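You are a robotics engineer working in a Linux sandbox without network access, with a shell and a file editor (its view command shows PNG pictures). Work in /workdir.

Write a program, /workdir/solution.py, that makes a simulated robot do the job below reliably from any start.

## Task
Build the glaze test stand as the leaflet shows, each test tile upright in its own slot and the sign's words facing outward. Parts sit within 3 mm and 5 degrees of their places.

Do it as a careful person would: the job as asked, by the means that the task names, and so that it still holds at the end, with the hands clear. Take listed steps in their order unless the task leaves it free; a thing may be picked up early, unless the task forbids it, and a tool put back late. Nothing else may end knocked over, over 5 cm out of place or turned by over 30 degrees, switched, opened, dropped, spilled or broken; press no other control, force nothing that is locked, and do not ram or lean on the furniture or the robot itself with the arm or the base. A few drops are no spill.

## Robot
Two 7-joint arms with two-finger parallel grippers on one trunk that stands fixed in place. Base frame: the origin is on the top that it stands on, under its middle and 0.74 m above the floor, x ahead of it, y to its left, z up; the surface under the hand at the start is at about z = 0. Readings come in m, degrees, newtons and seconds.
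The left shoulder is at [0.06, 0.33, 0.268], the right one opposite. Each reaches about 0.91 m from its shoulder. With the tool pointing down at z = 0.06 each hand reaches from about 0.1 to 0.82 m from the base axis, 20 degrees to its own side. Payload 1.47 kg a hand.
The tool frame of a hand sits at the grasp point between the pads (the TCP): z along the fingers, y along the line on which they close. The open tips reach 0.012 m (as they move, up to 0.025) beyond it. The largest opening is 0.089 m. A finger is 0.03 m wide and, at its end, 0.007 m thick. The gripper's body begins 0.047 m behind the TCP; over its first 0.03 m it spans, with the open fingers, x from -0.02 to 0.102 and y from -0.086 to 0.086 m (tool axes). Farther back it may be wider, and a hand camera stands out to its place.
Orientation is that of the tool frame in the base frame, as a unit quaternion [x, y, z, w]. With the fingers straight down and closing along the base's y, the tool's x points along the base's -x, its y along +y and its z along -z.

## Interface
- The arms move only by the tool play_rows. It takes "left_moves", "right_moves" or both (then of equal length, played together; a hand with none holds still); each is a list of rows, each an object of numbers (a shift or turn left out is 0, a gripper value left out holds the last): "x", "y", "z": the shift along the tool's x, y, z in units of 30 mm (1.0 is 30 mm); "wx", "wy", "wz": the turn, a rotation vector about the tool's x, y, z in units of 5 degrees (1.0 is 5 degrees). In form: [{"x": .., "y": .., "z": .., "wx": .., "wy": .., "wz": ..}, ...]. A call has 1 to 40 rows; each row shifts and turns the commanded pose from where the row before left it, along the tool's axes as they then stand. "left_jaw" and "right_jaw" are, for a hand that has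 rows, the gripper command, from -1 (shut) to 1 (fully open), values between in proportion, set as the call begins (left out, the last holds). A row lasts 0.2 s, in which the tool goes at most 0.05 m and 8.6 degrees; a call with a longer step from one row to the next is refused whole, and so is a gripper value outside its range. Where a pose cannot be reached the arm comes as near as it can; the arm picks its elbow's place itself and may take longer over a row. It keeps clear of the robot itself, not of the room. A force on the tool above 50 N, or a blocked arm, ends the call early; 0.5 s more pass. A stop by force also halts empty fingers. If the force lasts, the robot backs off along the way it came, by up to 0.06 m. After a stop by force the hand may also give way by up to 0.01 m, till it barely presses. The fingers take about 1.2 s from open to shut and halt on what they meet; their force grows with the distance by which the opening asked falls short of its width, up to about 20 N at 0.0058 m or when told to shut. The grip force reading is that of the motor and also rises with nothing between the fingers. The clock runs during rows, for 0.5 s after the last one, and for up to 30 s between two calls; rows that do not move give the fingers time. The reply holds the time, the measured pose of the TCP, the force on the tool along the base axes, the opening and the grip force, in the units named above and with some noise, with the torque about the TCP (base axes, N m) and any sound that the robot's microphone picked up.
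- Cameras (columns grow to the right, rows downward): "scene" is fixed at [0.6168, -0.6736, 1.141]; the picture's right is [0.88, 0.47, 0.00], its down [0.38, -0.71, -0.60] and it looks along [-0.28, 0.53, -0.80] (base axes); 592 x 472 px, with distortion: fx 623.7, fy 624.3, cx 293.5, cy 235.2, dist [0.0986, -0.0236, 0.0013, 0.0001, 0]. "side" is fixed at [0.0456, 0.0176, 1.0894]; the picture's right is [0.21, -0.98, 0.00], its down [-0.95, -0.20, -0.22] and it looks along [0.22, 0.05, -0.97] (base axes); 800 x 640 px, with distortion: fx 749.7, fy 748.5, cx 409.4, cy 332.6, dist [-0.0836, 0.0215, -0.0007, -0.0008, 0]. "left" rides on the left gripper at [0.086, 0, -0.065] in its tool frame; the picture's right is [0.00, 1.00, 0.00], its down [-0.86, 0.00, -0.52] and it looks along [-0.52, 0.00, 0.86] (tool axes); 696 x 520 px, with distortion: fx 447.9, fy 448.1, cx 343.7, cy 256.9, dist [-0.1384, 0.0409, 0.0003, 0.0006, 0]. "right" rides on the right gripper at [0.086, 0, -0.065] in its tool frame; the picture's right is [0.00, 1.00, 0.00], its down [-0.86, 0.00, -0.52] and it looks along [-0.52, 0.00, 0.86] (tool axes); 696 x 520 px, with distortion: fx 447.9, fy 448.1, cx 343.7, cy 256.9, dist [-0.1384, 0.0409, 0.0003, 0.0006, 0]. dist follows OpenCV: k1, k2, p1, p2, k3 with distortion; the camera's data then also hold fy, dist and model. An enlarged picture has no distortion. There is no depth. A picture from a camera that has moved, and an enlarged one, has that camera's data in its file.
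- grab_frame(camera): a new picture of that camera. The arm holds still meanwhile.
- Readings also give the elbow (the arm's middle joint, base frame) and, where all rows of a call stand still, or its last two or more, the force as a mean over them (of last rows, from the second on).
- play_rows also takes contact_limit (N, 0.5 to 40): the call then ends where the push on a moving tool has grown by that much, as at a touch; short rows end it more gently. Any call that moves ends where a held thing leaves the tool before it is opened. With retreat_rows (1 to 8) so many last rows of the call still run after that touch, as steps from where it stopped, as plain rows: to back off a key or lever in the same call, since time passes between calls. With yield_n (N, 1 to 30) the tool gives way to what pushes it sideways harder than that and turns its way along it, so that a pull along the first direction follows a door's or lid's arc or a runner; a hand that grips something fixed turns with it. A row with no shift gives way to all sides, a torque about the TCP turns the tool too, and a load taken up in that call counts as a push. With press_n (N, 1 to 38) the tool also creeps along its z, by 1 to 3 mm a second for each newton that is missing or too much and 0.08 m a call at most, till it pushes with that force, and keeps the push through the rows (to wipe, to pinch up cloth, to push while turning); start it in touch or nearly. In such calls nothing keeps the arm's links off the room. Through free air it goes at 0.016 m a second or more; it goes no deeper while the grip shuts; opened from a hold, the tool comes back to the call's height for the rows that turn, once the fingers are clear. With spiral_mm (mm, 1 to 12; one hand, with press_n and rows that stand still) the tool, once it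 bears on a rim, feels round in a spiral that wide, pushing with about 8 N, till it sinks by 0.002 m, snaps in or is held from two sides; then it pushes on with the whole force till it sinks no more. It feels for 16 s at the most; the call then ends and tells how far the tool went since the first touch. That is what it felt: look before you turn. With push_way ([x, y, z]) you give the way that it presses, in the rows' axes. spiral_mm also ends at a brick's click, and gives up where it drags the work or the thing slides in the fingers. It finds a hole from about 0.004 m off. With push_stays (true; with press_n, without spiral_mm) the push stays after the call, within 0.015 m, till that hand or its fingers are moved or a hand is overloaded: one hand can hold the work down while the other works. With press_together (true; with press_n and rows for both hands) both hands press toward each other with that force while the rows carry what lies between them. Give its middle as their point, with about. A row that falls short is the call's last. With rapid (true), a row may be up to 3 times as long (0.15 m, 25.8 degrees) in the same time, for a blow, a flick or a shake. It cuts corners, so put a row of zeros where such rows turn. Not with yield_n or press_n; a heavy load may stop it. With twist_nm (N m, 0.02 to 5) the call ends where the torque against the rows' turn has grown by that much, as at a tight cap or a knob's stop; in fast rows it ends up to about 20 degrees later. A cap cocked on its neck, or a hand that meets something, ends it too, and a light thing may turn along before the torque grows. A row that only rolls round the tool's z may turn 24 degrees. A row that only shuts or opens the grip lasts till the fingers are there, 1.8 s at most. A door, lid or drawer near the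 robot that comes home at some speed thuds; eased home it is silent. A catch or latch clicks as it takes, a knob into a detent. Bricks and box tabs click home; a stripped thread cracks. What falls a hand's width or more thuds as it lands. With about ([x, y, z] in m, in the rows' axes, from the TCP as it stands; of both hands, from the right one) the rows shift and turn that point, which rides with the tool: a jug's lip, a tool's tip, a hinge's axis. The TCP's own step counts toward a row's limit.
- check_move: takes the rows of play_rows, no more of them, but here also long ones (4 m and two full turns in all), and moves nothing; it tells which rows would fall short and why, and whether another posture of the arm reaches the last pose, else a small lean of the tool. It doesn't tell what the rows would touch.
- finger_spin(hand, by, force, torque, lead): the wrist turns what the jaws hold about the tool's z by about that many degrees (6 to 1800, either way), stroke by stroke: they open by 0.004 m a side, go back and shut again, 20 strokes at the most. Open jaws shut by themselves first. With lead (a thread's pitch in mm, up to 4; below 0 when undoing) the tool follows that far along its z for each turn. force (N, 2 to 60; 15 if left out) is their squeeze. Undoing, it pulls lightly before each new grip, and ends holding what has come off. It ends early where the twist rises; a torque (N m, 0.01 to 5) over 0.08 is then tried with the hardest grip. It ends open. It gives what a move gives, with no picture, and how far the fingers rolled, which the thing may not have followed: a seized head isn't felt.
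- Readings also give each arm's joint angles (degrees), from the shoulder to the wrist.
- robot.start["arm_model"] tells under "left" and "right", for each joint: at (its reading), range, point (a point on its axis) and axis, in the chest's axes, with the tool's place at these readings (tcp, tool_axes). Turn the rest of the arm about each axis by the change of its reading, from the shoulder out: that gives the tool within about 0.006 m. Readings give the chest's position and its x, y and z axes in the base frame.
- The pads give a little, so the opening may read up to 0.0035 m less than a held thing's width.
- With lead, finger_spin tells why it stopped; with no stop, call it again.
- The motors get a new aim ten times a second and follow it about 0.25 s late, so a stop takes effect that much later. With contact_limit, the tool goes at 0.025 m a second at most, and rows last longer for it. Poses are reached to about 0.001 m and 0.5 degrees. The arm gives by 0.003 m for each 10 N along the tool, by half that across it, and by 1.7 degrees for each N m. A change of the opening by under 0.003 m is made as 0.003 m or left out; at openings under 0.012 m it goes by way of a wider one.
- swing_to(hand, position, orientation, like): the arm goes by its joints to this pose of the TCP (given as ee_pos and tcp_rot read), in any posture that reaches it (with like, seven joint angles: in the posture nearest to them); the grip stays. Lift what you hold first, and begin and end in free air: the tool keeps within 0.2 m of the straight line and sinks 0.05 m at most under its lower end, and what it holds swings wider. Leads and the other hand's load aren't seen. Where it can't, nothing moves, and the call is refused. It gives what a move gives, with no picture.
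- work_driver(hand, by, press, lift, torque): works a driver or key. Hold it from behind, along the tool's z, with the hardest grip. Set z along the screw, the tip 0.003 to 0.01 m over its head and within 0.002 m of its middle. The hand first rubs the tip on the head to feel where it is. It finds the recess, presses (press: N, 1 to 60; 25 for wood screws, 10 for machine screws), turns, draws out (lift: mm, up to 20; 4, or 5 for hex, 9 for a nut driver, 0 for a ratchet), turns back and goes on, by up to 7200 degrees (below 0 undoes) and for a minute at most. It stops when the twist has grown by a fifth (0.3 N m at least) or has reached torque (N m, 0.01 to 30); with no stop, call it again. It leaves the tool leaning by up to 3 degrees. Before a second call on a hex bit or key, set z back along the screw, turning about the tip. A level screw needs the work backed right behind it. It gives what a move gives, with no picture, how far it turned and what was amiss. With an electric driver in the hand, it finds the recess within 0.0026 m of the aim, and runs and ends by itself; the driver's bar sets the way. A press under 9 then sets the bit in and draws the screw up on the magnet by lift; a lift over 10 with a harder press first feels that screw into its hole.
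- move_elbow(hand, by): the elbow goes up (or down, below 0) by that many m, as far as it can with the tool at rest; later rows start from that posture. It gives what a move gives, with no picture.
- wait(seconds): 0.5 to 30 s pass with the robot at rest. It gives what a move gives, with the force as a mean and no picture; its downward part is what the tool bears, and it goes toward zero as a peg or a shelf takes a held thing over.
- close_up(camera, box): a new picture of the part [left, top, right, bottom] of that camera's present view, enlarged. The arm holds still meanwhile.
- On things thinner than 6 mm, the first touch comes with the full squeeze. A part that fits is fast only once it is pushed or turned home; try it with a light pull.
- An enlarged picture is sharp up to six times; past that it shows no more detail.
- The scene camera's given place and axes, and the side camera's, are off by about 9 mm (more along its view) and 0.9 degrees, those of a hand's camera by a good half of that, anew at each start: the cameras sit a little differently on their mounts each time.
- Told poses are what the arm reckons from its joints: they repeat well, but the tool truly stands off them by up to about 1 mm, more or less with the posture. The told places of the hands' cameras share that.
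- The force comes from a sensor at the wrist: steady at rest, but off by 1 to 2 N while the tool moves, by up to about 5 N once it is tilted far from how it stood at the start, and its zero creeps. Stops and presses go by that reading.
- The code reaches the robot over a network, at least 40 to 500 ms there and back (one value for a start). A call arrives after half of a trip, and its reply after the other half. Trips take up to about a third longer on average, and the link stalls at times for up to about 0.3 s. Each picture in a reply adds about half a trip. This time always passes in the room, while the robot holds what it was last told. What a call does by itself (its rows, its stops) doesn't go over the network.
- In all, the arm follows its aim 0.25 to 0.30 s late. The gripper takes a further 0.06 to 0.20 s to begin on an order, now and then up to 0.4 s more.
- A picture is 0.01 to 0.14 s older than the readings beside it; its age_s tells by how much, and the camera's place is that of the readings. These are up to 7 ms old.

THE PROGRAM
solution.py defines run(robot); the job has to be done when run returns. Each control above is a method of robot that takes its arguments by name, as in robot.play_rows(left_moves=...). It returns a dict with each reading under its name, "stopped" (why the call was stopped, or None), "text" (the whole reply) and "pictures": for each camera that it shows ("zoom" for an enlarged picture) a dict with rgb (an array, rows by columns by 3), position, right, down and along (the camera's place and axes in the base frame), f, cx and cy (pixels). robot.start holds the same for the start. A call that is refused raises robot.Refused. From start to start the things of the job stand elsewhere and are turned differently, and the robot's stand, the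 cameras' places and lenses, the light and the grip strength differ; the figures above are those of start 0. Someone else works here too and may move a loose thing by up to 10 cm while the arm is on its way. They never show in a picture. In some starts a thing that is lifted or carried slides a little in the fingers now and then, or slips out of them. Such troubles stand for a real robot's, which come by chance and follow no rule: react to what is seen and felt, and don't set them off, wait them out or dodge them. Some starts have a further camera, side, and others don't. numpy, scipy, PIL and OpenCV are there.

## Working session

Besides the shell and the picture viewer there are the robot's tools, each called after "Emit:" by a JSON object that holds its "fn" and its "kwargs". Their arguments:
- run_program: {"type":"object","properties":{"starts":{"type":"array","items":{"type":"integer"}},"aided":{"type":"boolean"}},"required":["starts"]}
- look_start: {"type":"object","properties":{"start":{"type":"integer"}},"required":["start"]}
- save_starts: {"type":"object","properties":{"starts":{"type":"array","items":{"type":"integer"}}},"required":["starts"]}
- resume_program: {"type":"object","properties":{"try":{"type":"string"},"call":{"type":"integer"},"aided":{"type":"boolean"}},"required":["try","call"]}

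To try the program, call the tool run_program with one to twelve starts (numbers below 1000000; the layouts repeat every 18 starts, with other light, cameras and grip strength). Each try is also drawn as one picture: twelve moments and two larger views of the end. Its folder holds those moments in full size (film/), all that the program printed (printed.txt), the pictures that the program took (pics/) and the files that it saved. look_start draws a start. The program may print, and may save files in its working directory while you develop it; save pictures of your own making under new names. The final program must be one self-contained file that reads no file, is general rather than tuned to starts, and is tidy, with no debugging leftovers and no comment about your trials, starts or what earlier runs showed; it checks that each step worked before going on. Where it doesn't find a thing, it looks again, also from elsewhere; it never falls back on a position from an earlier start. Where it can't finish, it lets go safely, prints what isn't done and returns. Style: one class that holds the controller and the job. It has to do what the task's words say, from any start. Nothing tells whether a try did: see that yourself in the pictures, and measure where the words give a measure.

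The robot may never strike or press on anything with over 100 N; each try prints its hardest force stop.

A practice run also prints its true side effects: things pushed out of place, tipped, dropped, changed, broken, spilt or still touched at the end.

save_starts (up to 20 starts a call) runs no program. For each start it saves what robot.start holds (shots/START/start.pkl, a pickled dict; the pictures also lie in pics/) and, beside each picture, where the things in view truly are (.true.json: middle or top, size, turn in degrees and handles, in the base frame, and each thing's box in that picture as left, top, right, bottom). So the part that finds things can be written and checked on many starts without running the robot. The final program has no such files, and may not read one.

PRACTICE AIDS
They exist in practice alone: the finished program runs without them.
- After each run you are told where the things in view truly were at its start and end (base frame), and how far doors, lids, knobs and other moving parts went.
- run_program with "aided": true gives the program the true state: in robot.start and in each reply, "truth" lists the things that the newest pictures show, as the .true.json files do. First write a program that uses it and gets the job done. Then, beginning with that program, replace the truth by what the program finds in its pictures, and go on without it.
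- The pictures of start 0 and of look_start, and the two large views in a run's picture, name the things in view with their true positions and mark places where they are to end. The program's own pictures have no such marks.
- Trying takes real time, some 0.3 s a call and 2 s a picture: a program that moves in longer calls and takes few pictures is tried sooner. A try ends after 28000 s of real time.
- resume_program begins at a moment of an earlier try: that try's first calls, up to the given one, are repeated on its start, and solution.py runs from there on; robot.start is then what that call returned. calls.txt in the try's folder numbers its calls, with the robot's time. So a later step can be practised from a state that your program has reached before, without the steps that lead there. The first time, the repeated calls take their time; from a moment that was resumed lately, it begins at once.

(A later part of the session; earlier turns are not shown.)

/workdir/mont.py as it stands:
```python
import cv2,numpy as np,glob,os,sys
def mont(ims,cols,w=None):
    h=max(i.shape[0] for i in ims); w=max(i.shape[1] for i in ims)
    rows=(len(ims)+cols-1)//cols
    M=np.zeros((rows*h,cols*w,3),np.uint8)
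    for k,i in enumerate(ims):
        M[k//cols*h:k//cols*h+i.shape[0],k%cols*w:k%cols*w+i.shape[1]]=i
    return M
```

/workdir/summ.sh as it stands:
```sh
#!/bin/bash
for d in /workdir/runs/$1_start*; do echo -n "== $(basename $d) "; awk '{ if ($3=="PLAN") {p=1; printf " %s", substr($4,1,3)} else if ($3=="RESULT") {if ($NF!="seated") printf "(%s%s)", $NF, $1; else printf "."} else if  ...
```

```bash
cd /workdir && cat devtools.py devrec.py devrun.py; cat t_plan.py; cat lk.py; cat t_smoke.py; ls; ./summ.sh 020 | sed 's/INJECT/INJ/g; s/\[//g' | cut -c1-600
```

```text
def overlay(b,view,parts,scale=1,gamma=.6,im=None,col=(0,255,0)):
    if im is None:
        im=(255*(view.image[...,::-1].clip(0,255)/255)**gamma).astype('u1')
        im=cv2.resize(im,None,fx=scale,fy=scale,interpolation=cv2.INTER_CUBIC)
    P,_=b.visible_edges(view,parts,900)
    for q in (project(view,P)+.5)*scale-.5:
        cv2.circle(im,(int(q[0]*16),int(q[1]*16)),10,col,-1,cv2.LINE_AA,4)
    return im

import pickle as _pickle, time as _time, traceback as _tb
np.set_printoptions(suppress=True, precision=2, linewidth=200)
class Recorder:
    def __init__(s, robot):
        s.r = robot; s.start = robot.start; s.Refused = robot.Refused; s.f = open('rec.pkl', 'wb'); s.n = 0
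        s.dump('start', {}, robot.start)
    def dump(s, name, kw, rep):
        rep = dict(rep)
        if 'pictures' in rep:
            rep['pictures'] = {k: {**p, 'rgb': cv2.imencode('.png', p['rgb'])[1]} for k, p in rep['pictures'].items() if k not in ('scene', 'side')}
        _pickle.dump((name, kw, rep), s.f); s.f.flush()
    def __getattr__(s, name):
        def call(**kw):
            s.n += 1
            try: rep = getattr(s.r, name)(**kw)
            except s.Refused as e:
                s.dump(name, kw, {'refused': str(e)}); print('REFUSED', name, str(e)[:200]); raise
            s.dump(name, kw, rep); return rep
        return call
DROPS = {}
class Dev(StandBuilder):
    quiet = 0; armed = None
    def __init__(s, robot):
        s.lf = open('log.txt', 'w')
        super().__init__(robot)
        s.dice = np.random.default_rng(int(abs(robot.start['left_ee_pos'][0] * 1e4 + robot.start['pictures']['left']['rgb'].sum())) + DROPS.get('seed', 0))
    def log(s, *a):
        print(f'[{s.robot.n} {s.reply["time_s"]:.0f}s]', *a, file=s.lf, flush=True)
    def draw(s, views, parts):
        for v in views:
            v.over = overlay(s, v, parts, im=getattr(v, 'over', None), col=[(0, 255, 0), (255, 0, 255), (255, 255, 0)][getattr(v, 'nfit', 0) % 3]); v.nfit = getattr(v, 'nfit', 0) + 1
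            cv2.imwrite(f'o{v.call:03d}_fit.jpg', v.over)
    def look(s, *a, **k):
        v = super().look(*a, **k); v.call = s.robot.n
        why = [f.name for f in _tb.extract_stack()[:-1] if f.name not in ('look', 'views_of')][::-1][:4]
        with open('looks.pkl', 'ab') as f: _pickle.dump((v.call, a[0], why, s.parts, s.mount), f)
        return v
    def fit(s, views, parts, spread, base=None):
        before = parts[0].pose
        r = super().fit(views, parts, spread, base)
        if not s.quiet and parts[0].kind != 'fingers':
            s.log('   fit', parts[0].kind, len(parts), '%.2f %d' % (r.share, r.count), between(before, parts[0].pose)); s.draw(views, parts)
        return r
    def fit_held(s, view, part, poses, spread):
        before = part.pose
        s.quiet += 1; r = super().fit_held(view, part, poses, spread); s.quiet -= 1
        s.log('   grip', part.kind, len(poses), '%.2f' % r, between(before, part.pose)); s.draw([view], [part])
        return r
    def best_sighting(s, views, part, poses, spread):
        s.quiet += 1; r = super().best_sighting(views, part, poses, spread); s.quiet -= 1
        s.log('   sight', part.kind, len(poses), '%.2f %.0f' % (r.share, r.score), s.middle(part), part.pose[2, :3]); s.draw(views, [part])
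        return r
    def find(s, view, part, places):
        s.quiet += 1; r = super().find(view, part, places); s.quiet -= 1
        s.log('find', part.name, r, part.pose[:3, 3], '%.1f' % heading(part.pose)); return r
    def level_camera(s, hand):
        m = s.mount[hand]; super().level_camera(hand)
        s.log('mount', hand, between(CAMERA_MOUNT, m), between(CAMERA_MOUNT, s.mount[hand]), s.plinth.pose[:3, 3])
    def play(s, hand, poses, opening=None, **o):
        part = s.held(hand)
        if part is not None and s.armed is not None and len(poses) > 1:
            if s.armed < len(poses):
                k, s.armed = s.armed, None
                if k and not super().play(hand, poses[:k], opening, **o): return False
                s.log('  INJECT', part.name, (s.tool(hand) @ part.grip)[:3, 3])
                part.hand = None; part.pose = s.tool(hand) @ part.grip
                super().play(hand, poses[k:k + 2] + [poses[k:k + 2][-1]], part.width + 9)
                super().play(hand, [raised(s.aim[hand], 10), raised(s.aim[hand], 20), raised(s.aim[hand], 40)], part.width + 9)
                part.known, part.fallen = False, True
                return False
            s.armed -= len(poses)
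        r = super().play(hand, poses, opening, **o)
        if not r: s.log('  STOP', hand, (s.reply['stopped'] or '')[:14], between(poses[-1], s.tool(hand)), s.reply[hand + '_force'], o.get('contact_limit'), '' if s.reply['stopped'] else s.joints(hand))
        return r
    def raise_elbow(s, hand):
        j = s.elbow_lean(hand); r = super().raise_elbow(hand)
        if j > 30: s.log('  ELBOW', hand, round(j), round(s.elbow_lean(hand)), s.joints(hand))
        return r
    def set_jaw(s, hand, opening):
        super().set_jaw(hand, opening); s.log('  jaw', opening, '%.1f' % s.opening(hand), s.reply[hand + '_force'], s.joints(hand))
    def plan(s, part, seats, failed):
        t = _time.process_time(); p = super().plan(part, seats, failed)
        s.log('PLAN' if part.hand is None else 'HELD', part.name, p and (p.act.func.__name__, getattr(getattr(p, 'holder', None), 'kind', ''), p.hold.hand, p.hold.width, p.hold.pose[:3, 3], round(slant(part.pose @ p.hold.pose)), round(float(p.hold.room), 1), round(float(p.merit), 2)), '%.1fs' % (_time.process_time() - t))
        return p
    def measure(s, part, holder, seat, wide):
        r = super().measure(part, holder, seat, wide)
        s.log('  measure', r, between(holder.pose @ seat, part.pose)); return r
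    def place(s, part, holder, seat):
        j = part.jams; super().place(part, holder, seat)
        s.log('RESULT', part.name, 'seated' if part.on is holder else 'jam' if part.jams > j else 'held' if part.hand else 'loose')
    def hand_over(s, part, taker, pose):
        super().hand_over(part, taker, pose); s.armed = None; s.log('HANDED', part.name, part.hand == taker.hand, taker.width, taker.pose[:3, 3])
    def show(s, part):
        super().show(part); s.log('SHOWN', part.name, part.sure)
    def lay_down(s, part):
        super().lay_down(part); s.log('LAID', part.name, part.pose[:3, 3])
    def search(s, part):
        s.dump(f'search{s.robot.n:03d}.pkl'); t = _time.process_time()
        r = super().search(part); s.log('SEARCH', part.name, r, s.middle(part), 'up', part.pose[2, :3], 'read', part.sure, '%.0fs' % (_time.process_time() - t)); return r
    def lost_load(s, hand):
        r = super().lost_load(hand)
        if r: s.log('  LOST', s.tool(hand)[:3, 3], s.reply['text'][:200].replace('\n', ' ')); print('LOST at call', s.robot.n)
        return r
    def dump(s, name):
        _pickle.dump({k: v for k, v in vars(s).items() if k not in ('robot', 'lf', 'reply', 'lens')}, open(name, 'wb'))
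    def transfer(s, part, holder, seat):
        s.dump(f'state{s.robot.n:03d}.pkl')
        s.armed = int(s.dice.integers(*DROPS.get('rows', (5, 30)))) if s.dice.random() < DROPS.get(part.kind, 0) else None
        r = super().transfer(part, holder, seat); s.log('DONE' if r else 'GAVEUP', part.name); return r

def run(robot):
    Dev(Recorder(robot)).work()
from off import *
exec(source())
PY={0:20,2:70,3:-130,4:20,5:20,6:120,7:-30,8:20,9:-30}
def world(s,rng=None):
    class R: start=pickle.load(open(f'shots/{s}/start.pkl','rb'))
    b=StandBuilder(R); T=truth(s); N={}
    for t in T: N.setdefault(t['name'],[]).append(t)
    def P(t,z=0): return frame(t['centre'][0]*1000,t['centre'][1]*1000,z,t['yaw']+90)
    b.leaflet.pose=P(N['leaflet'][0])@frame(-96.5) if 'leaflet' in N else frame(500,0)
    b.setter.pose=P(N['red test tile'][0]) if s<2 else None
    tiles=[t for t in T if 'tile' in t['name'] and 'setter' not in t['name']]
    c=np.mean([t['centre'] for t in tiles],0)*1000; b.setter.pose=frame(c[0],c[1],0,tiles[0]['yaw']+90)
    b.block.pose=P(N['title sign'][0])@frame(71)
    b.plinth.pose=P(N['slate plinth'][0]) if 'slate plinth' in N else frame(320,PY.get(s,(b.block.pose[1,3]-100+b.setter.pose[1,3]+110)/2))
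    for h,seats in((b.block,BLOCK_SEATS),(b.setter,SETTER_SEATS)):
        for k,seat in seats: b.add(k,h,seat)
    for t in tiles:
        p=min((p for p in b.parts if p.kind=='tile'),key=lambda p:np.linalg.norm(p.pose[:3,3]-1000*np.array(t['centre']))); p.name=t['name'].replace(' test','')
    for t in N['slotted rail']: b.add('rail').pose=P(t)
    for p in b.parts: p.known=True
    return b
def sequence(b):
    sides,rails=([p for p in b.parts if p.kind==k] for k in('side','rail')); named={p.name:p for p in b.parts}
    for p,s in zip(sides+rails,SIDE_SEATS+RAIL_SEATS): yield p,b.plinth,s
    for rail,row in list(zip(rails,ROWS))[::-1]:
        turn=0 if (inverse(b.plinth.pose)@rail.pose)[0,0]>0 else 180
        for g,s in zip(row,TILE_SEATS): yield named[g+' tile'],rail,frame(yaw=turn)@s
    yield named['sign'],b.plinth,SIGN_SEAT
if __name__=='__main__':
    for s in map(int,sys.argv[1:]):
        b=world(s); o=[]; t0=time.time(); hid=0; deep=0
        for p,h,seat in sequence(b):
            seats=[(h,seat@frame(yaw=t)) for t in ((0,180) if p.kind in('rail','tile') else (0,))]
            for k in range(3):
                pl=b.plan(p,seats,[])
                if pl is None: o.append(p.name[:4]+':NONE'); break
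                name=pl.act.func.__name__; H=pl.hold
                d='%s:%s%.0f/%.1f/%.1f/w%d/y%.0f'%(p.name[:4],H.hand[0],slant(H.pose),H.room,pl.merit,H.width,H.pose[1,3])
                if name=='place' and p.kind=='tile' and pl.holder is h: T_=h.pose@pl.seat@H.pose; hid+=hidden(apply(h.pose@pl.seat,[(0,0,20)]),(raised(T_,15)@CAMERA_MOUNT)[:3,3],b.obstacles([p]))[0]; deep+=(H.pose@frame(z=fingertip(H.width)))[2,3]-15*np.sin(np.radians(slant(H.pose)))<30
                if p.kind=='sign': o.append('z%.0f'%(H.pose[2,3]-24.6))
                if name!='place': o.append(name+'!'+d); break
                p.on,p.pose,p.seat=pl.holder,pl.holder.pose@pl.seat,pl.seat
                if pl.holder is h:
                    if pl.merit<1.6 or (p.kind=='rail' and abs(H.pose[1,3])>21): o.append(d)
                    break
                o.append('via-'+d)
            if p.on is not h: p.on,p.pose=h,h.pose@seat
        print(s,'%.0fs'%(time.time()-t0),'hid',hid,'deep',deep,*o,flush=True)
from off import *
exec(source()); exec(open('/workdir/devtools.py').read())
import copy
class Run:
    def __init__(s,d):
        s.d=d; s.t=Tape('/workdir/runs/'+d); s.looks={}
        with open(f'/workdir/runs/{d}/looks.pkl','rb') as f:
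            while True:
                try: l=pickle.load(f); s.looks[l[0]]=l
                except EOFError: break
    def at(s,k,*more):
        """builder with the state at look k, and the views k, more..."""
        b=StandBuilder(s.t); _,hand,why,parts,mount=copy.deepcopy(s.looks[k]); b.parts,b.mount=parts,mount
        for p in parts:
            if p.kind in('leaflet','plinth','block','setter'): setattr(b,p.kind,p)
        vs=[]
        for j in (*more,k):
            s.t.at(b,j); vs.append(b.look(s.looks[j][1])); vs[-1].call=j
        return b,(vs if more else vs[0])
from lk import *
R=Run('019_start16'); b,v=R.at(302); p=b.held('right'); print(b.measure_grip(v,p), inverse(p.grip)[:3,3])
class Rob:
    Refused=Exception
    def play_rows(s,**k):
        m=k.get('right_moves'); print(len(m), max(np.linalg.norm([r.get(x,0) for x in 'xyz'])*30 for r in m), max(np.linalg.norm([r.get('w'+x,0) for x in 'xyz'])*5 for r in m))
        T=b.aim['right']; return {**b.reply,'stopped':None,'right_ee_pos':T[:3,3]/1000,'right_tcp_rot':Rotation.from_matrix(T[:3,:3]).as_quat()}
b.robot=Rob(); b.aim['right']=frame(285,245,75,20)@DOWN
P=b.path('right',b.aim['right'],frame(290,240,145,-150)@DOWN); print(np.array([p[:3,3] for p in P])[::2])
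print(b.move('right',frame(290,240,145,-150)@DOWN,RESTS['right']))
L
__pycache__
cal0.pkl
devrec.py
devrun.py
devtools.py
drops.py
e1.py
ed.py
exp_survey.py
explore_base.py
final.py
lk.py
m1.py
m2.py
m3.py
m4.py
m5.py
m6.py
m7.py
m8.py
m9.py
meas.py
mk.sh
mont.py
multi.py
off.py
old
pics
replay.py
runs
shots
show.py
solution.py
src
start0
summ.sh
t_cal.py
t_cal2.py
t_cal3.py
t_cal4.py
t_cmd.py
t_conf.py
t_crowd.py
t_find.py
t_grip.py
t_grip2.py
t_jam.py
t_m.py
t_plan.py
t_rail.py
t_s1.py
t_s2.py
t_search.py
t_search2.py
t_show.py
t_smoke.py
t_tile.py
t_tile2.py
t_tile3.py
t_z.py
v
x_hand.py
x_side.py
x_side2.py
== 020_start108  sid. sid<INJ65>(loose67)<SEAR> sid<SEAR> sid<SEAR> sid<SEAR> sid sid<HAND>. rai. rai<INJ206>(loose208)<SEAR> rai. rai<find rail><find rail> rai. pur. pin. bla. gre<INJ343>(loose345)<SEAR> gre<GAVEUP360> whi<INJ369>(loose371)<SEAR> whi<HAND-NO393><SHOW><HAND>. blu<INJ437>(loose439)<SEAR> blu<HAND-NO464><SHOW><HAND-NO472><SHOW-NO477><SHOW><LAID487><SEAR> blu<HAND>. red. ora. yel. sig. | Not in place: green tile
== 020_start110  sid<INJ45>(loose47)<SEAR> sid. sid<find block><find block> sid. rai. rai. rai<find rail><find rail> rai. pur. pin. bla<INJ231>(loose233)<SEAR> bla<HAND>. gre. whi. blu. red. ora<find setter> ora<find setter> ora<find setter> ora<find setter> ora<find setter> ora<find setter> ora<find setter> ora<find setter> ora<find setter> ora<find setter> ora<find setter> ora<find setter><GAVEUP469> yel. sig<INJ502>(loose504)<SEAR> sig. sig(jam554)<SHOW>. sig. | Not in place: orange tile
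== 020_start111  sid<INJ46>(loose48)<SEAR> sid<HAND>. sid. rai(held127)<SHOW-NO132><SHOW-NO137><SHOW-NO142><SHOW-NO147><SHOW-NO152><LAID157><SEAR> rai. rai(held197)<SHOW>. rai. pur. pin. bla<short287> bla. gre<INJ318>(loose320)<SEAR> gre. whi. blu. red. ora. yel(jam447). sig<INJ468>(loose470)<SEAR> sig<GAVEUP485> | Not in place: sign
== 020_start112  sid<INJ49>(loose51)<SEAR> sid<HAND>(jam107)(held113)<SHOW>(held127)<SHOW>(held141)<SHOW>(held151)<SHOW>(held161)<SHOW>(held169)<LAID174><SEAR> sid(jam204)<SHOW>. sid. rai. rai. rai<INJ291>(loose293)<SEAR> rai<HAND>. pur. pin(jam381). bla. gre<INJ424>(loose426)<SEAR> gre(jam457). whi. blu. red. ora. yel(jam565)(jam573)<SHOW>. sig(held602)<SHOW>. | The stand is built.
== 020_start114  sid<INJ45>(loose47)<SEAR> sid sid<HAND>. sid. rai. rai<INJ153>(loose155)<SEAR> rai. rai. pur. pin. bla<INJ258>(loose260)<SEAR> bla<GAVEUP279> gre. whi. blu. red. ora. yel<INJ391>(loose393)<SEAR> yel<SEAR> yel<short438><short440> yel<SEAR> yel<short468><short470> yel<short479><short481> yel<SEAR> yel<SEAR> yel<SEAR> yel<SEAR> yel<SEAR> yel<SEAR> yel<SEAR><GAVEUP609> sig<INJ621>(loose623)<SEAR> sig<LOST645><SHOW-NO645><SEAR> sig. sig(jam698)<SHOW>(jam713). | Not in place: yellow tile, black tile
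== 020_start116  sid. sid. rai. rai. rai. pur. pin. bla. gre. whi. blu. red. ora<INJ298>(loose300)<SEAR> ora<HAND>. yel<INJ361>(loose363)<SEAR> yel<short381><short383> yel<HAND-NO403><HAND>(loose432)<SEAR> yel<HAND>. sig. | The stand is built.
== 020_start118  sid<INJ46>(loose48)<SEAR> sid. sid. rai. rai. rai<INJ155>(loose157)<SEAR> rai. pur. pin. bla. gre. whi<INJ278>(loose280)<SEAR> whi<HAND>. blu<INJ337>(loose339)<SEAR> blu<GAVEUP351> red<GAVEUP351> ora. yel. sig. | Not in place: red tile, blue tile
== 020_start119  sid<INJ51>(loose53)<SEAR> sid<HAND>. sid. rai. rai. rai. pur. pin. bla. gre. whi<INJ271>(loose273)<SEAR> whi<HAND>. blu. red. ora. yel<INJ390>(loose392)<SEAR> yel<HAND>. sig<INJ455>(loose457)<SEAR> sig<HAND>(held499)<SHOW-NO505><SHOW><HAND><HAND>. sig. | The stand is built.
== 020_start121  sid. sid. rai. rai. rai. pur. pin. bla. gre. whi. blu. red. ora. yel. sig. | The stand is built.
== 020_start123  sid. sid. rai. rai. rai. pur. pin. bla. gre. whi<short226>(held226)<short227>(held227)<short228>(held228)<short229>(held229)<short230>(held230)<short231>(held231)<short232>(held232)<short233>(held233)<short234>(held234)<short235>(held235)<short236>(held236)<short237>(held237)<short238>(held238)<short239>(held239)<short240>(held240)<short241>(held241)<short242>(held242)<short243>(held243)<short244>(held244)<short245>(held245)<short246>(held246)<short247>(held247)<short248>(held248)<short249><short250><short251><short252><short253><short254><short255><short256><short257><short25
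== 020_start124  sid<INJ48>(loose50)<SEAR> sid sid<HAND>. sid. rai. rai<INJ162>(loose164)<short183><SEAR> rai<short186><short187>. rai. pur. pin. bla<INJ285>(loose287)<SEAR> bla<HAND>. gre gre gre gre. whi. blu. red. ora. yel<find setter> yel<SEAR> yel<SEAR> yel<INJ519>(loose521)<SEAR> yel<HAND><LAID559><SEAR> yel. sig. | The stand is built.
== 020_start125  sid<INJ48>(loose50)<SEAR> sid sid<HAND>. sid. rai<find rail><find rail> rai. rai. rai. pur<INJ208>(loose210)<SEAR> pur<HAND>. pin. bla<INJ284>(loose286)<SEAR> bla<HAND>. gre. whi. blu<INJ390><SEAR> blu<SEAR> blu<SEAR> blu<short442><short444> blu<SEAR> blu<SEAR> blu<SEAR> blu<LOST498><HAND-NO498><SEAR> blu<GAVEUP515> red<INJ524>(loose526)<SEAR> red<HAND>. ora. yel. sig<INJ623>(loose625)<SEAR> sig<HAND>(jam671)<SHOW-NO676><SHOW><HAND-NO683><SHOW><HAND-NO690><SHOW><HAND-NO697><SHOW><HAND-NO704><LAID709><SEAR> sig<HAND-NO738><SHOW><HAND-NO747><SHOW><HAND-NO756><SHOW><LAID768><GAVE
```

```bash
cd /workdir && cat x_side2.py; cat x_hand.py | head -40; cat off.py; cat ed.py; cat multi.py; ls runs | tail -30; ls runs/020_start108 | grep -v jpg | tr '\n' ' '
```

```text
import base64,zlib
def run(robot):
    r=Recorder(robot); r.start={**r.start,**_pickle.loads(zlib.decompress(base64.b64decode("eJzt1X2QVWUZAPD9YFeQxPxA0THNsloxvh2HGO2srnmQFTUY1Bmx9bJ72Xttd+/O7l0BkcSSQfIapYdSxswJcIZGMJ0SQuUuGpHhByoIyliKMgyCRh9qNn507t67yCAS/zQ1ze/3x93znvfjeZ/3vA/M7rOgraKsx6yoJte3Pd2Y7epIdkaFVlVHujmVjYodmc50Np1pi3LHtXW1ts8Y2tCY6UgObe1qyaYTHR2JGVHuMw0dycZMW2e2o6sxG90e5ap6Rka5w9qaikNuj+rL5kR15VOiudGEqKa+vL5yTpTql6tqys5oTxamVEwdHc27udhbmSs/O7r44ovHfRTr+akvy0ZT5tUNqlo7f8S0Ic8GA1YPv3PwoLX5md8bdtG9h78URHF3765TfVP9C9FSR+wba2A8OzFy0vDBSycGxbT3BEPqTtq17axx+Z7ZfZoy09oOMrn1slnLH5qyK1i3auWt1XsuyO9ccX/ljtwrpdCJlkxb80Fm7x39TnXDHRdNypdWK4YunxqFtTM/nFqQq2icHre6Zo4qiFsz4lb7gFLf1ELr+vI7YwvjHac7D5RuVTFmTfKEbVccv2JNfukxG87fsmdxUEx/VOlvXekYysqKGbRmmpItUa66I9GUTsQPVYnmZENnFAarfrb62t//6mu5yo7mKZ+MNr5vxfiVFfXlc6PU0bmKrhH7fsTrD/QRz+ueU1UGAAAAAAAAAAAAAAAAAAAAAAAAAAAAAAAAAAAAAAAAAAAAAAAAAAAAAAAAAAAAAAAAAAAAAAAAAAAAAAAAAAAAAAAAAAAAAAAAAAAAAAAAAAAAAAAAAAAAAAAAAAAAAAAAAAAAAAAAAAAAAAAAAAAAAAAAAAAAAAAAAAAAAAAAAAAAAAAAAAAAAAAAAAAAAAAAAAAAAAAAAAAAAAAAAAAAAAAAAAAAAAAAAAAAAAAAAAAAAAAAAAAAAAAAAAAAAAAAAAAAAAAAAAAAAAAAAAAAAAAAAAAAAAAAAAAAAAAAAAAAAAAAAAAAAAAAAAAAAAAAAAAAAAAAAAAAAAAAAAAAAAAAAAAAAAAAAAAAAAAAAAAAAAAAAAAAAAAAAAAAAAAAAAAAAAAAAAAAAAAAAAAAAAAAAAAAAAAAAAAAAAAAAAA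AAAAAAAAAAAAAAAAAAAAAAAAAAAAAAAAAAAAAAAD/TxY8VV58iLLRlK5cn5bk1Gw0K6rJ9W3PdKaz6UxblOqb6l9fNidKHTE3mhDV1JfXV8aNgfPqBj351hOPn7dsU9B62azlD01ZF+xccX/ljtzGoLBWrqoj3ZzKHmT2wNy4N/qcmQiK8fcEw9oWlT9SNSHfM7tPU2bawULf8kHy3dcTu4LEyEnDBy+dmJ//2Ns1k+e/UgqdaMm0NR9kdu/o95f+5bnxU67Ol1brCZ0aFtbO/HBqQa6icXoU1nbNHFUQt2bErfYBpb6phdb15XfGFsb7TXceKNmqYsSa5Anbrjh+xZr80mM2nL9lz+LSvkeV/tYFvd+juP/WTFOyJcpVdySa0on4oSrRnGzojMLg4SWvTXz36RdT53wi0vi+FeNXVtSXz41S5887r3tO1X/jNgEAAAAAAAAAAAAAAAAAAAAAAAAAAAAAAAAAAAAAAAAAAAAAAAAAAAAAAAAAAAAAAAAAAAAAAAAAAAAAAAAAAAAAAAAAAAAAAAAAAAAAAAAAAAAAAAAAAAAAAAAAAAAAAAAAAAAAAAAAAAAAAAAAAAAAAAAAAAAAAAAAAAAAAAAAAAAAAAAAAAAAAAAAAAAAAAAAAAAAAAAAAAAAAAAAAAAAAAAAAAAAAAAAAAAAAAAAAAAAAAAAAAAAAAAAAAAAAAAAAAAAAAAAAAAAAAAAAAAAAAAAAAAAAAAAAAAAAAAAAAAAAAAAAAAAAAAAAAAAAAAAAAAAAAAAAAAAAAAAAAAAAAAAAAAAAAAAAAAAAAAAAAAAAAAAAAAAAAAAAAAAAAAAAAAAAAAAAAAAAAAAAAAAAAAAAAAAAAAAAAAAAAAAAAAAAAAAAAAAAAAAAAAAAAAAAAAAAAAAAAAAAAAAwH/Mgu3VxYcoG03p6sr1S3S0NrRmmpIt0ayoJnVh/JOrSGSjq6KasLZuzKvh8mNnht3DT175zV1zTgm7h2w+/Jz2RZvD2qv77Zpz8soJYfdRiwqvFoe1l268rjA67G6Mf697dWwyV9WRaGtOFpYqrNadfKUncFhbekj2vL2qrPT2qtn7vD3w2L69Y6fe82/HXt7dO7b2YGPjXbZn0m3Z3l0GywuZnrwyDDaVcu49ueQhdOfbLrm2Ycuy+8Jgy5XdJ561bVcYPNdn0O3ZR64pzl7yzgenfjT0wjDYPOj9S8cetyfu3nVS3VeXXFfsfmHTM7946u6bwmD9Heu2fbc2jvL0sT2HekjdW0d/blZ+7OwwWDe55u3H5k8OgzXLznv8ibeejJPsk5ie7uzNsXfLHz/k9+yb42s7Wm6pW3BjGOw88isPD9t9+X5HsP75xxPH1F4S5n93/JpHlxz10zD/1uoj3qzJ7Sh2v3T05s44uzB48wsbtl997rww/2D4jdF/PnNz8YTeWLDz1V/OuycMXly5at1n158eH1XxBpWS2Pr3ue//5rQw2P3MuX+NVwrzY+JjPKluSHH2qKWDh08amQiDC/ZU3xovEAa9O0/mqjtb0k3JniznFSVzldnG9mi/07li2wnJMzaG+bnvnHHNjk3NyVy/bCbT0pCYntx7Qr3nEQbjitH3Ri7usvdtb/QwX9pPsbt3l71vPz7fZFeqslBns3rq65LpxcvU/fVVpUIb/Y/im9pvvVYsq+7Tj+z5mmHtpNGlwYniQzJ1w/92ZaVu3r+m8gevqQN352f/+OHCfQ/zL9/76/7xjQyDDaecOmTaiB8WZ9+9O//AlZcHYX7ru0+/eNzcM8Lg2dK17+l+vvcWrl9wY/VpLw8Lg42Fy139pUPqfuHRs8866syqML+2f08thMGT9/Ud8eWdM+L0fvSp5RTsW0753d95b2scJQxePmB6T+XH3rD+tjFxeqXuYNeNm+Mq+KDY/Xpu4EV3NBwWBju+36/ij2XPxfV314DVf1pcW9zgjp+clp34g7+Fwfa2oQ/8duQfwvxDxX8lirO33zS+fMxti+Jx96/YeeR7Hfvd48H73e59Lmpq4T51lLrrU07jwQ/Xtk7+57Jk6u79Kye/d+3B+xbw4E9UzqFuKP7PakBjKtmZ/Xx7pjOdTWfaego7f+J+ceLv/8Wf3zVt4beTXUP/BZ0VUto=")))}
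    b=Dev(r)

    b.move('left',raised(b.aim['left'],150)); g=frame(380,80,340,180)@DOWN; b.move('left',g)
    T=g@inverse(frame(12,0,38,180)@frame(z=fingertip(10))@DOWN)
    foot=apply(T,(0,0,5))
    goal=b.viewpoint('right',foot,260,90,-59); print(goal[:3,3],b.posture('right',goal))
    if b.swing('right',goal):
        v=b.look('right',foot+corners([box(0,0,130,10,-12,100)]),5); cv2.imwrite('a.png',v.image[...,::-1])
        v=b.look('right',foot+corners([box(55,0,20,10,-12,16)]),5); cv2.imwrite('b.png',v.image[...,::-1])
        v=b.look('right',foot+corners([box(-40,0,20,10,20,45)]),5); cv2.imwrite('c.png',v.image[...,::-1])
        b.move('left',frame(380,110,340,90)@DOWN)
        v=b.look('right',foot+corners([box(0,0,20,10,-12,16)]),5); cv2.imwrite('d.png',v.image[...,::-1])

X, Y, Z = np.eye(3)
GRIPS2 = {  # axes that may point up, closing axis, width, height of the fingertips, spots, cost
    "side": [([Z], Y, 10, 38, [(12, 0, 0)], 0), ([Y, -Y], X, 80, 1.5, [(20, 0, 42)], 0), ([Y, -Y], Z, 56, 1.5, [(-18, 0, 28)], 0)],
    "rail": [([Z], X, 28, 3, [(0, 0, 0)], 0), ([X, -X], Z, 18, 10, [(0, 45, 9)], 0)],
    "tile": [([Z], Y, 34, 33, [(0, 0, 0)], 0), ([Z], X, 8, 33, [(0, 0, 0)], 0.8), ([X, -X], Y, 34, 1.2, [(0, 0, 8)], 0), ([X,-X], Z, 55, 1.2, [(0, 0, 27.5)], 0)],
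    "sign": [([Z], X, 6, 21, [(0, -29, 0)], 0), ([X, -X], Z, 36, 1.0, [(0, 22, 18)], 0)],
}
def grasp(kind, k, turn, pitch=0):
    ups, across, width, tip, spots, cost = GRIPS2[kind][k]
    up = ups[0]; spot = np.array(spots[0], float)
    pose = np.eye(4); pose[:3, :3] = np.c_[np.cross(turn * across, -up), turn * across, -up]
    low = (corners(SHAPES[kind].boxes) @ up).min()
    pose[:3, 3] = spot + up * (low + tip + 15 * np.sin(np.radians(abs(pitch))) - spot @ up)
    return pose @ frame(pitch=pitch) @ frame(z=-fingertip(width)), width

def run(robot):
    b = Dev(Recorder(robot)); b.prepare()
    sign = [p for p in b.parts if p.kind == 'sign'][0]
    for v in b.views_of(b.block, (-50, 0, 15), (0, 30, -30), HANDS):
        x = 3 * np.sign(apply(inverse(sign.pose), v.pose[:3, 3])[0])
        ys, zs = np.meshgrid(np.arange(56, -56, -.15), np.arange(40, 4, -.15))
        cv2.imwrite('front.png', sample(v.image, project(v, apply(sign.pose, np.stack([ys * 0 + x, ys, zs], -1))))[..., ::-1]); break
    for hand in HANDS: b.park(hand)
    for kind, kg, kt in (('tile', 2, 0), ('tile', 2, 1), ('side', 1, 0), ('side', 2, 0), ('sign', 1, 0), ('rail', 1, 0)):
        best = None
        for tg, tt in itertools.product((1, -1), repeat=2):
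            (g, wg), (t, wt) = grasp(kind, kg, tg), grasp(kind, kt, tt)
            room = min(gap(solids(g, gripper_boxes(wg + 10)), solids(t @ frame(z=-d), gripper_boxes(wt + 10))) for d in (0, 20, 40))
            a, c = g[:3, 2], t[:3, 2]
            m = np.eye(4); m[:3, 1], m[:3, 2] = unit(c - a), -unit(a + c); m[:3, 0] = np.cross(m[:3, 1], m[:3, 2]); m[:3, 3] = (g[:3, 3] + t[:3, 3]) / 2
            for yaw in (0, 20, -20, 40, -40):
                P = frame(380, 0, 350, yaw) @ inverse(m)
                ok = b.posture('left', P @ g) is not None and b.posture('right', P @ t) is not None and b.posture('right', P @ t @ frame(z=-90)) is not None
                if ok: break
            print(kind, kg, kt, tg, tt, 'room %.1f' % room, ok, yaw)
            if ok and (best is None or room > best[0]): best = room, P @ g, P @ t, wg, wt
        if best is None: continue
        room, G, T, wg, wt = best
        print(' giver', b.move('left', G, opening=wg), b.joints('left'))
import pickle,time,glob,json,sys,numpy as np,cv2
from mont import mont
np.set_printoptions(suppress=True,precision=2,linewidth=200)
def source(names=('a_head','b_arm','c_see','d_find','e_job')):
    import os
    return ''.join(open(f'/workdir/src/{n}.py').read() for n in names if os.path.exists(f'/workdir/src/{n}.py'))
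def load(d):
    out=[]
    with open(d+'/rec.pkl','rb') as f:
        while True:
            try: out.append(pickle.load(f))
            except EOFError: break
    return out
def decode(rep):
    rep=dict(rep)
    if 'pictures' in rep: rep['pictures']={k:{**p,'rgb':cv2.imdecode(p['rgb'],1)} for k,p in rep['pictures'].items()}
    return rep
class Tape:
    class Refused(Exception): pass
    def __init__(s,d): s.L=load(d); s.start=decode(s.L[0][2]); s.pics=[k for k,l in enumerate(s.L) if l[0]=='close_up']; s.queue=[]
    def close_up(s,camera,box): return decode(s.L[s.queue.pop(0)][2])
    def at(s,b,*ks):
        s.queue=list(ks); b.reply=[l[2] for l in s.L[:ks[0]] if 'left_ee_pos' in l[2]][-1]
def truth(start):
    T={}
    for f in glob.glob(f'/workdir/shots/{start%18}/pics/*.true.json'):
        for t in json.load(open(f))['things']: T[(t['name'],tuple(t['centre']))]=t
    return list(T.values())
def sub(f,a,b):
    f=f if '.' in f else f'/workdir/src/{f}.py'
    s=open(f).read(); assert s.count(a)==1,(f,a,s.count(a)); open(f,'w').write(s.replace(a,b))
def cut(f,a,z,b):
    f=f if '.' in f else f'/workdir/src/{f}.py'
    s=open(f).read(); i=s.index(a); j=s.index(z,i+1) if z else len(s); open(f,'w').write(s[:i]+b+s[j:])
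import sys,cv2,glob
from off import *
sc=float(sys.argv[1]); cols=int(sys.argv[2]); ims=[]; C={}
for a in sys.argv[3:]:
    d,k=a.split(':'); d='runs/'+d.replace('_','_start')
    if k[0]=='r':
        C.setdefault(d,None); C[d]=C[d] or load(d); im=decode(C[d][int(k[1:])][2])['pictures']['zoom']['rgb'][...,::-1].copy()
    else:
        fs=sorted(glob.glob(d+'/o*_fit.jpg')); f=min(fs,key=lambda f:abs(int(f.split('/o')[-1].split('_')[0])-int(k))); im=cv2.imread(f); a+='>'+f.split('/o')[-1][:3]
    im=cv2.resize(im,None,fx=sc,fy=sc,interpolation=cv2.INTER_AREA); cv2.putText(im,a,(4,16),0,.5,(0,0,255),2); ims.append(im)
cv2.imwrite('v/a.png',mont(ims,cols))
018_start11
018_start13
018_start14
018_start2
018_start3
018_start4
018_start6
018_start8
019_start10
019_start11
019_start13
019_start16
019_start17
019_start2
019_start3
019_start4
019_start6
019_start8
020_start108
020_start110
020_start111
020_start112
020_start114
020_start116
020_start118
020_start119
020_start121
020_start123
020_start124
020_start125
calls.txt film film.png log.txt looks.pkl pics printed.txt rec.pkl search067.pkl search083.pkl search100.pkl search118.pkl search208.pkl search345.pkl search371.pkl search439.pkl search487.pkl solution.py state035.pkl state056.pkl state171.pkl state195.pkl state238.pkl state268.pkl state290.pkl state310.pkl state332.pkl state360.pkl state425.pkl state533.pkl state556.pkl state575.pkl state595.pkl 
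```

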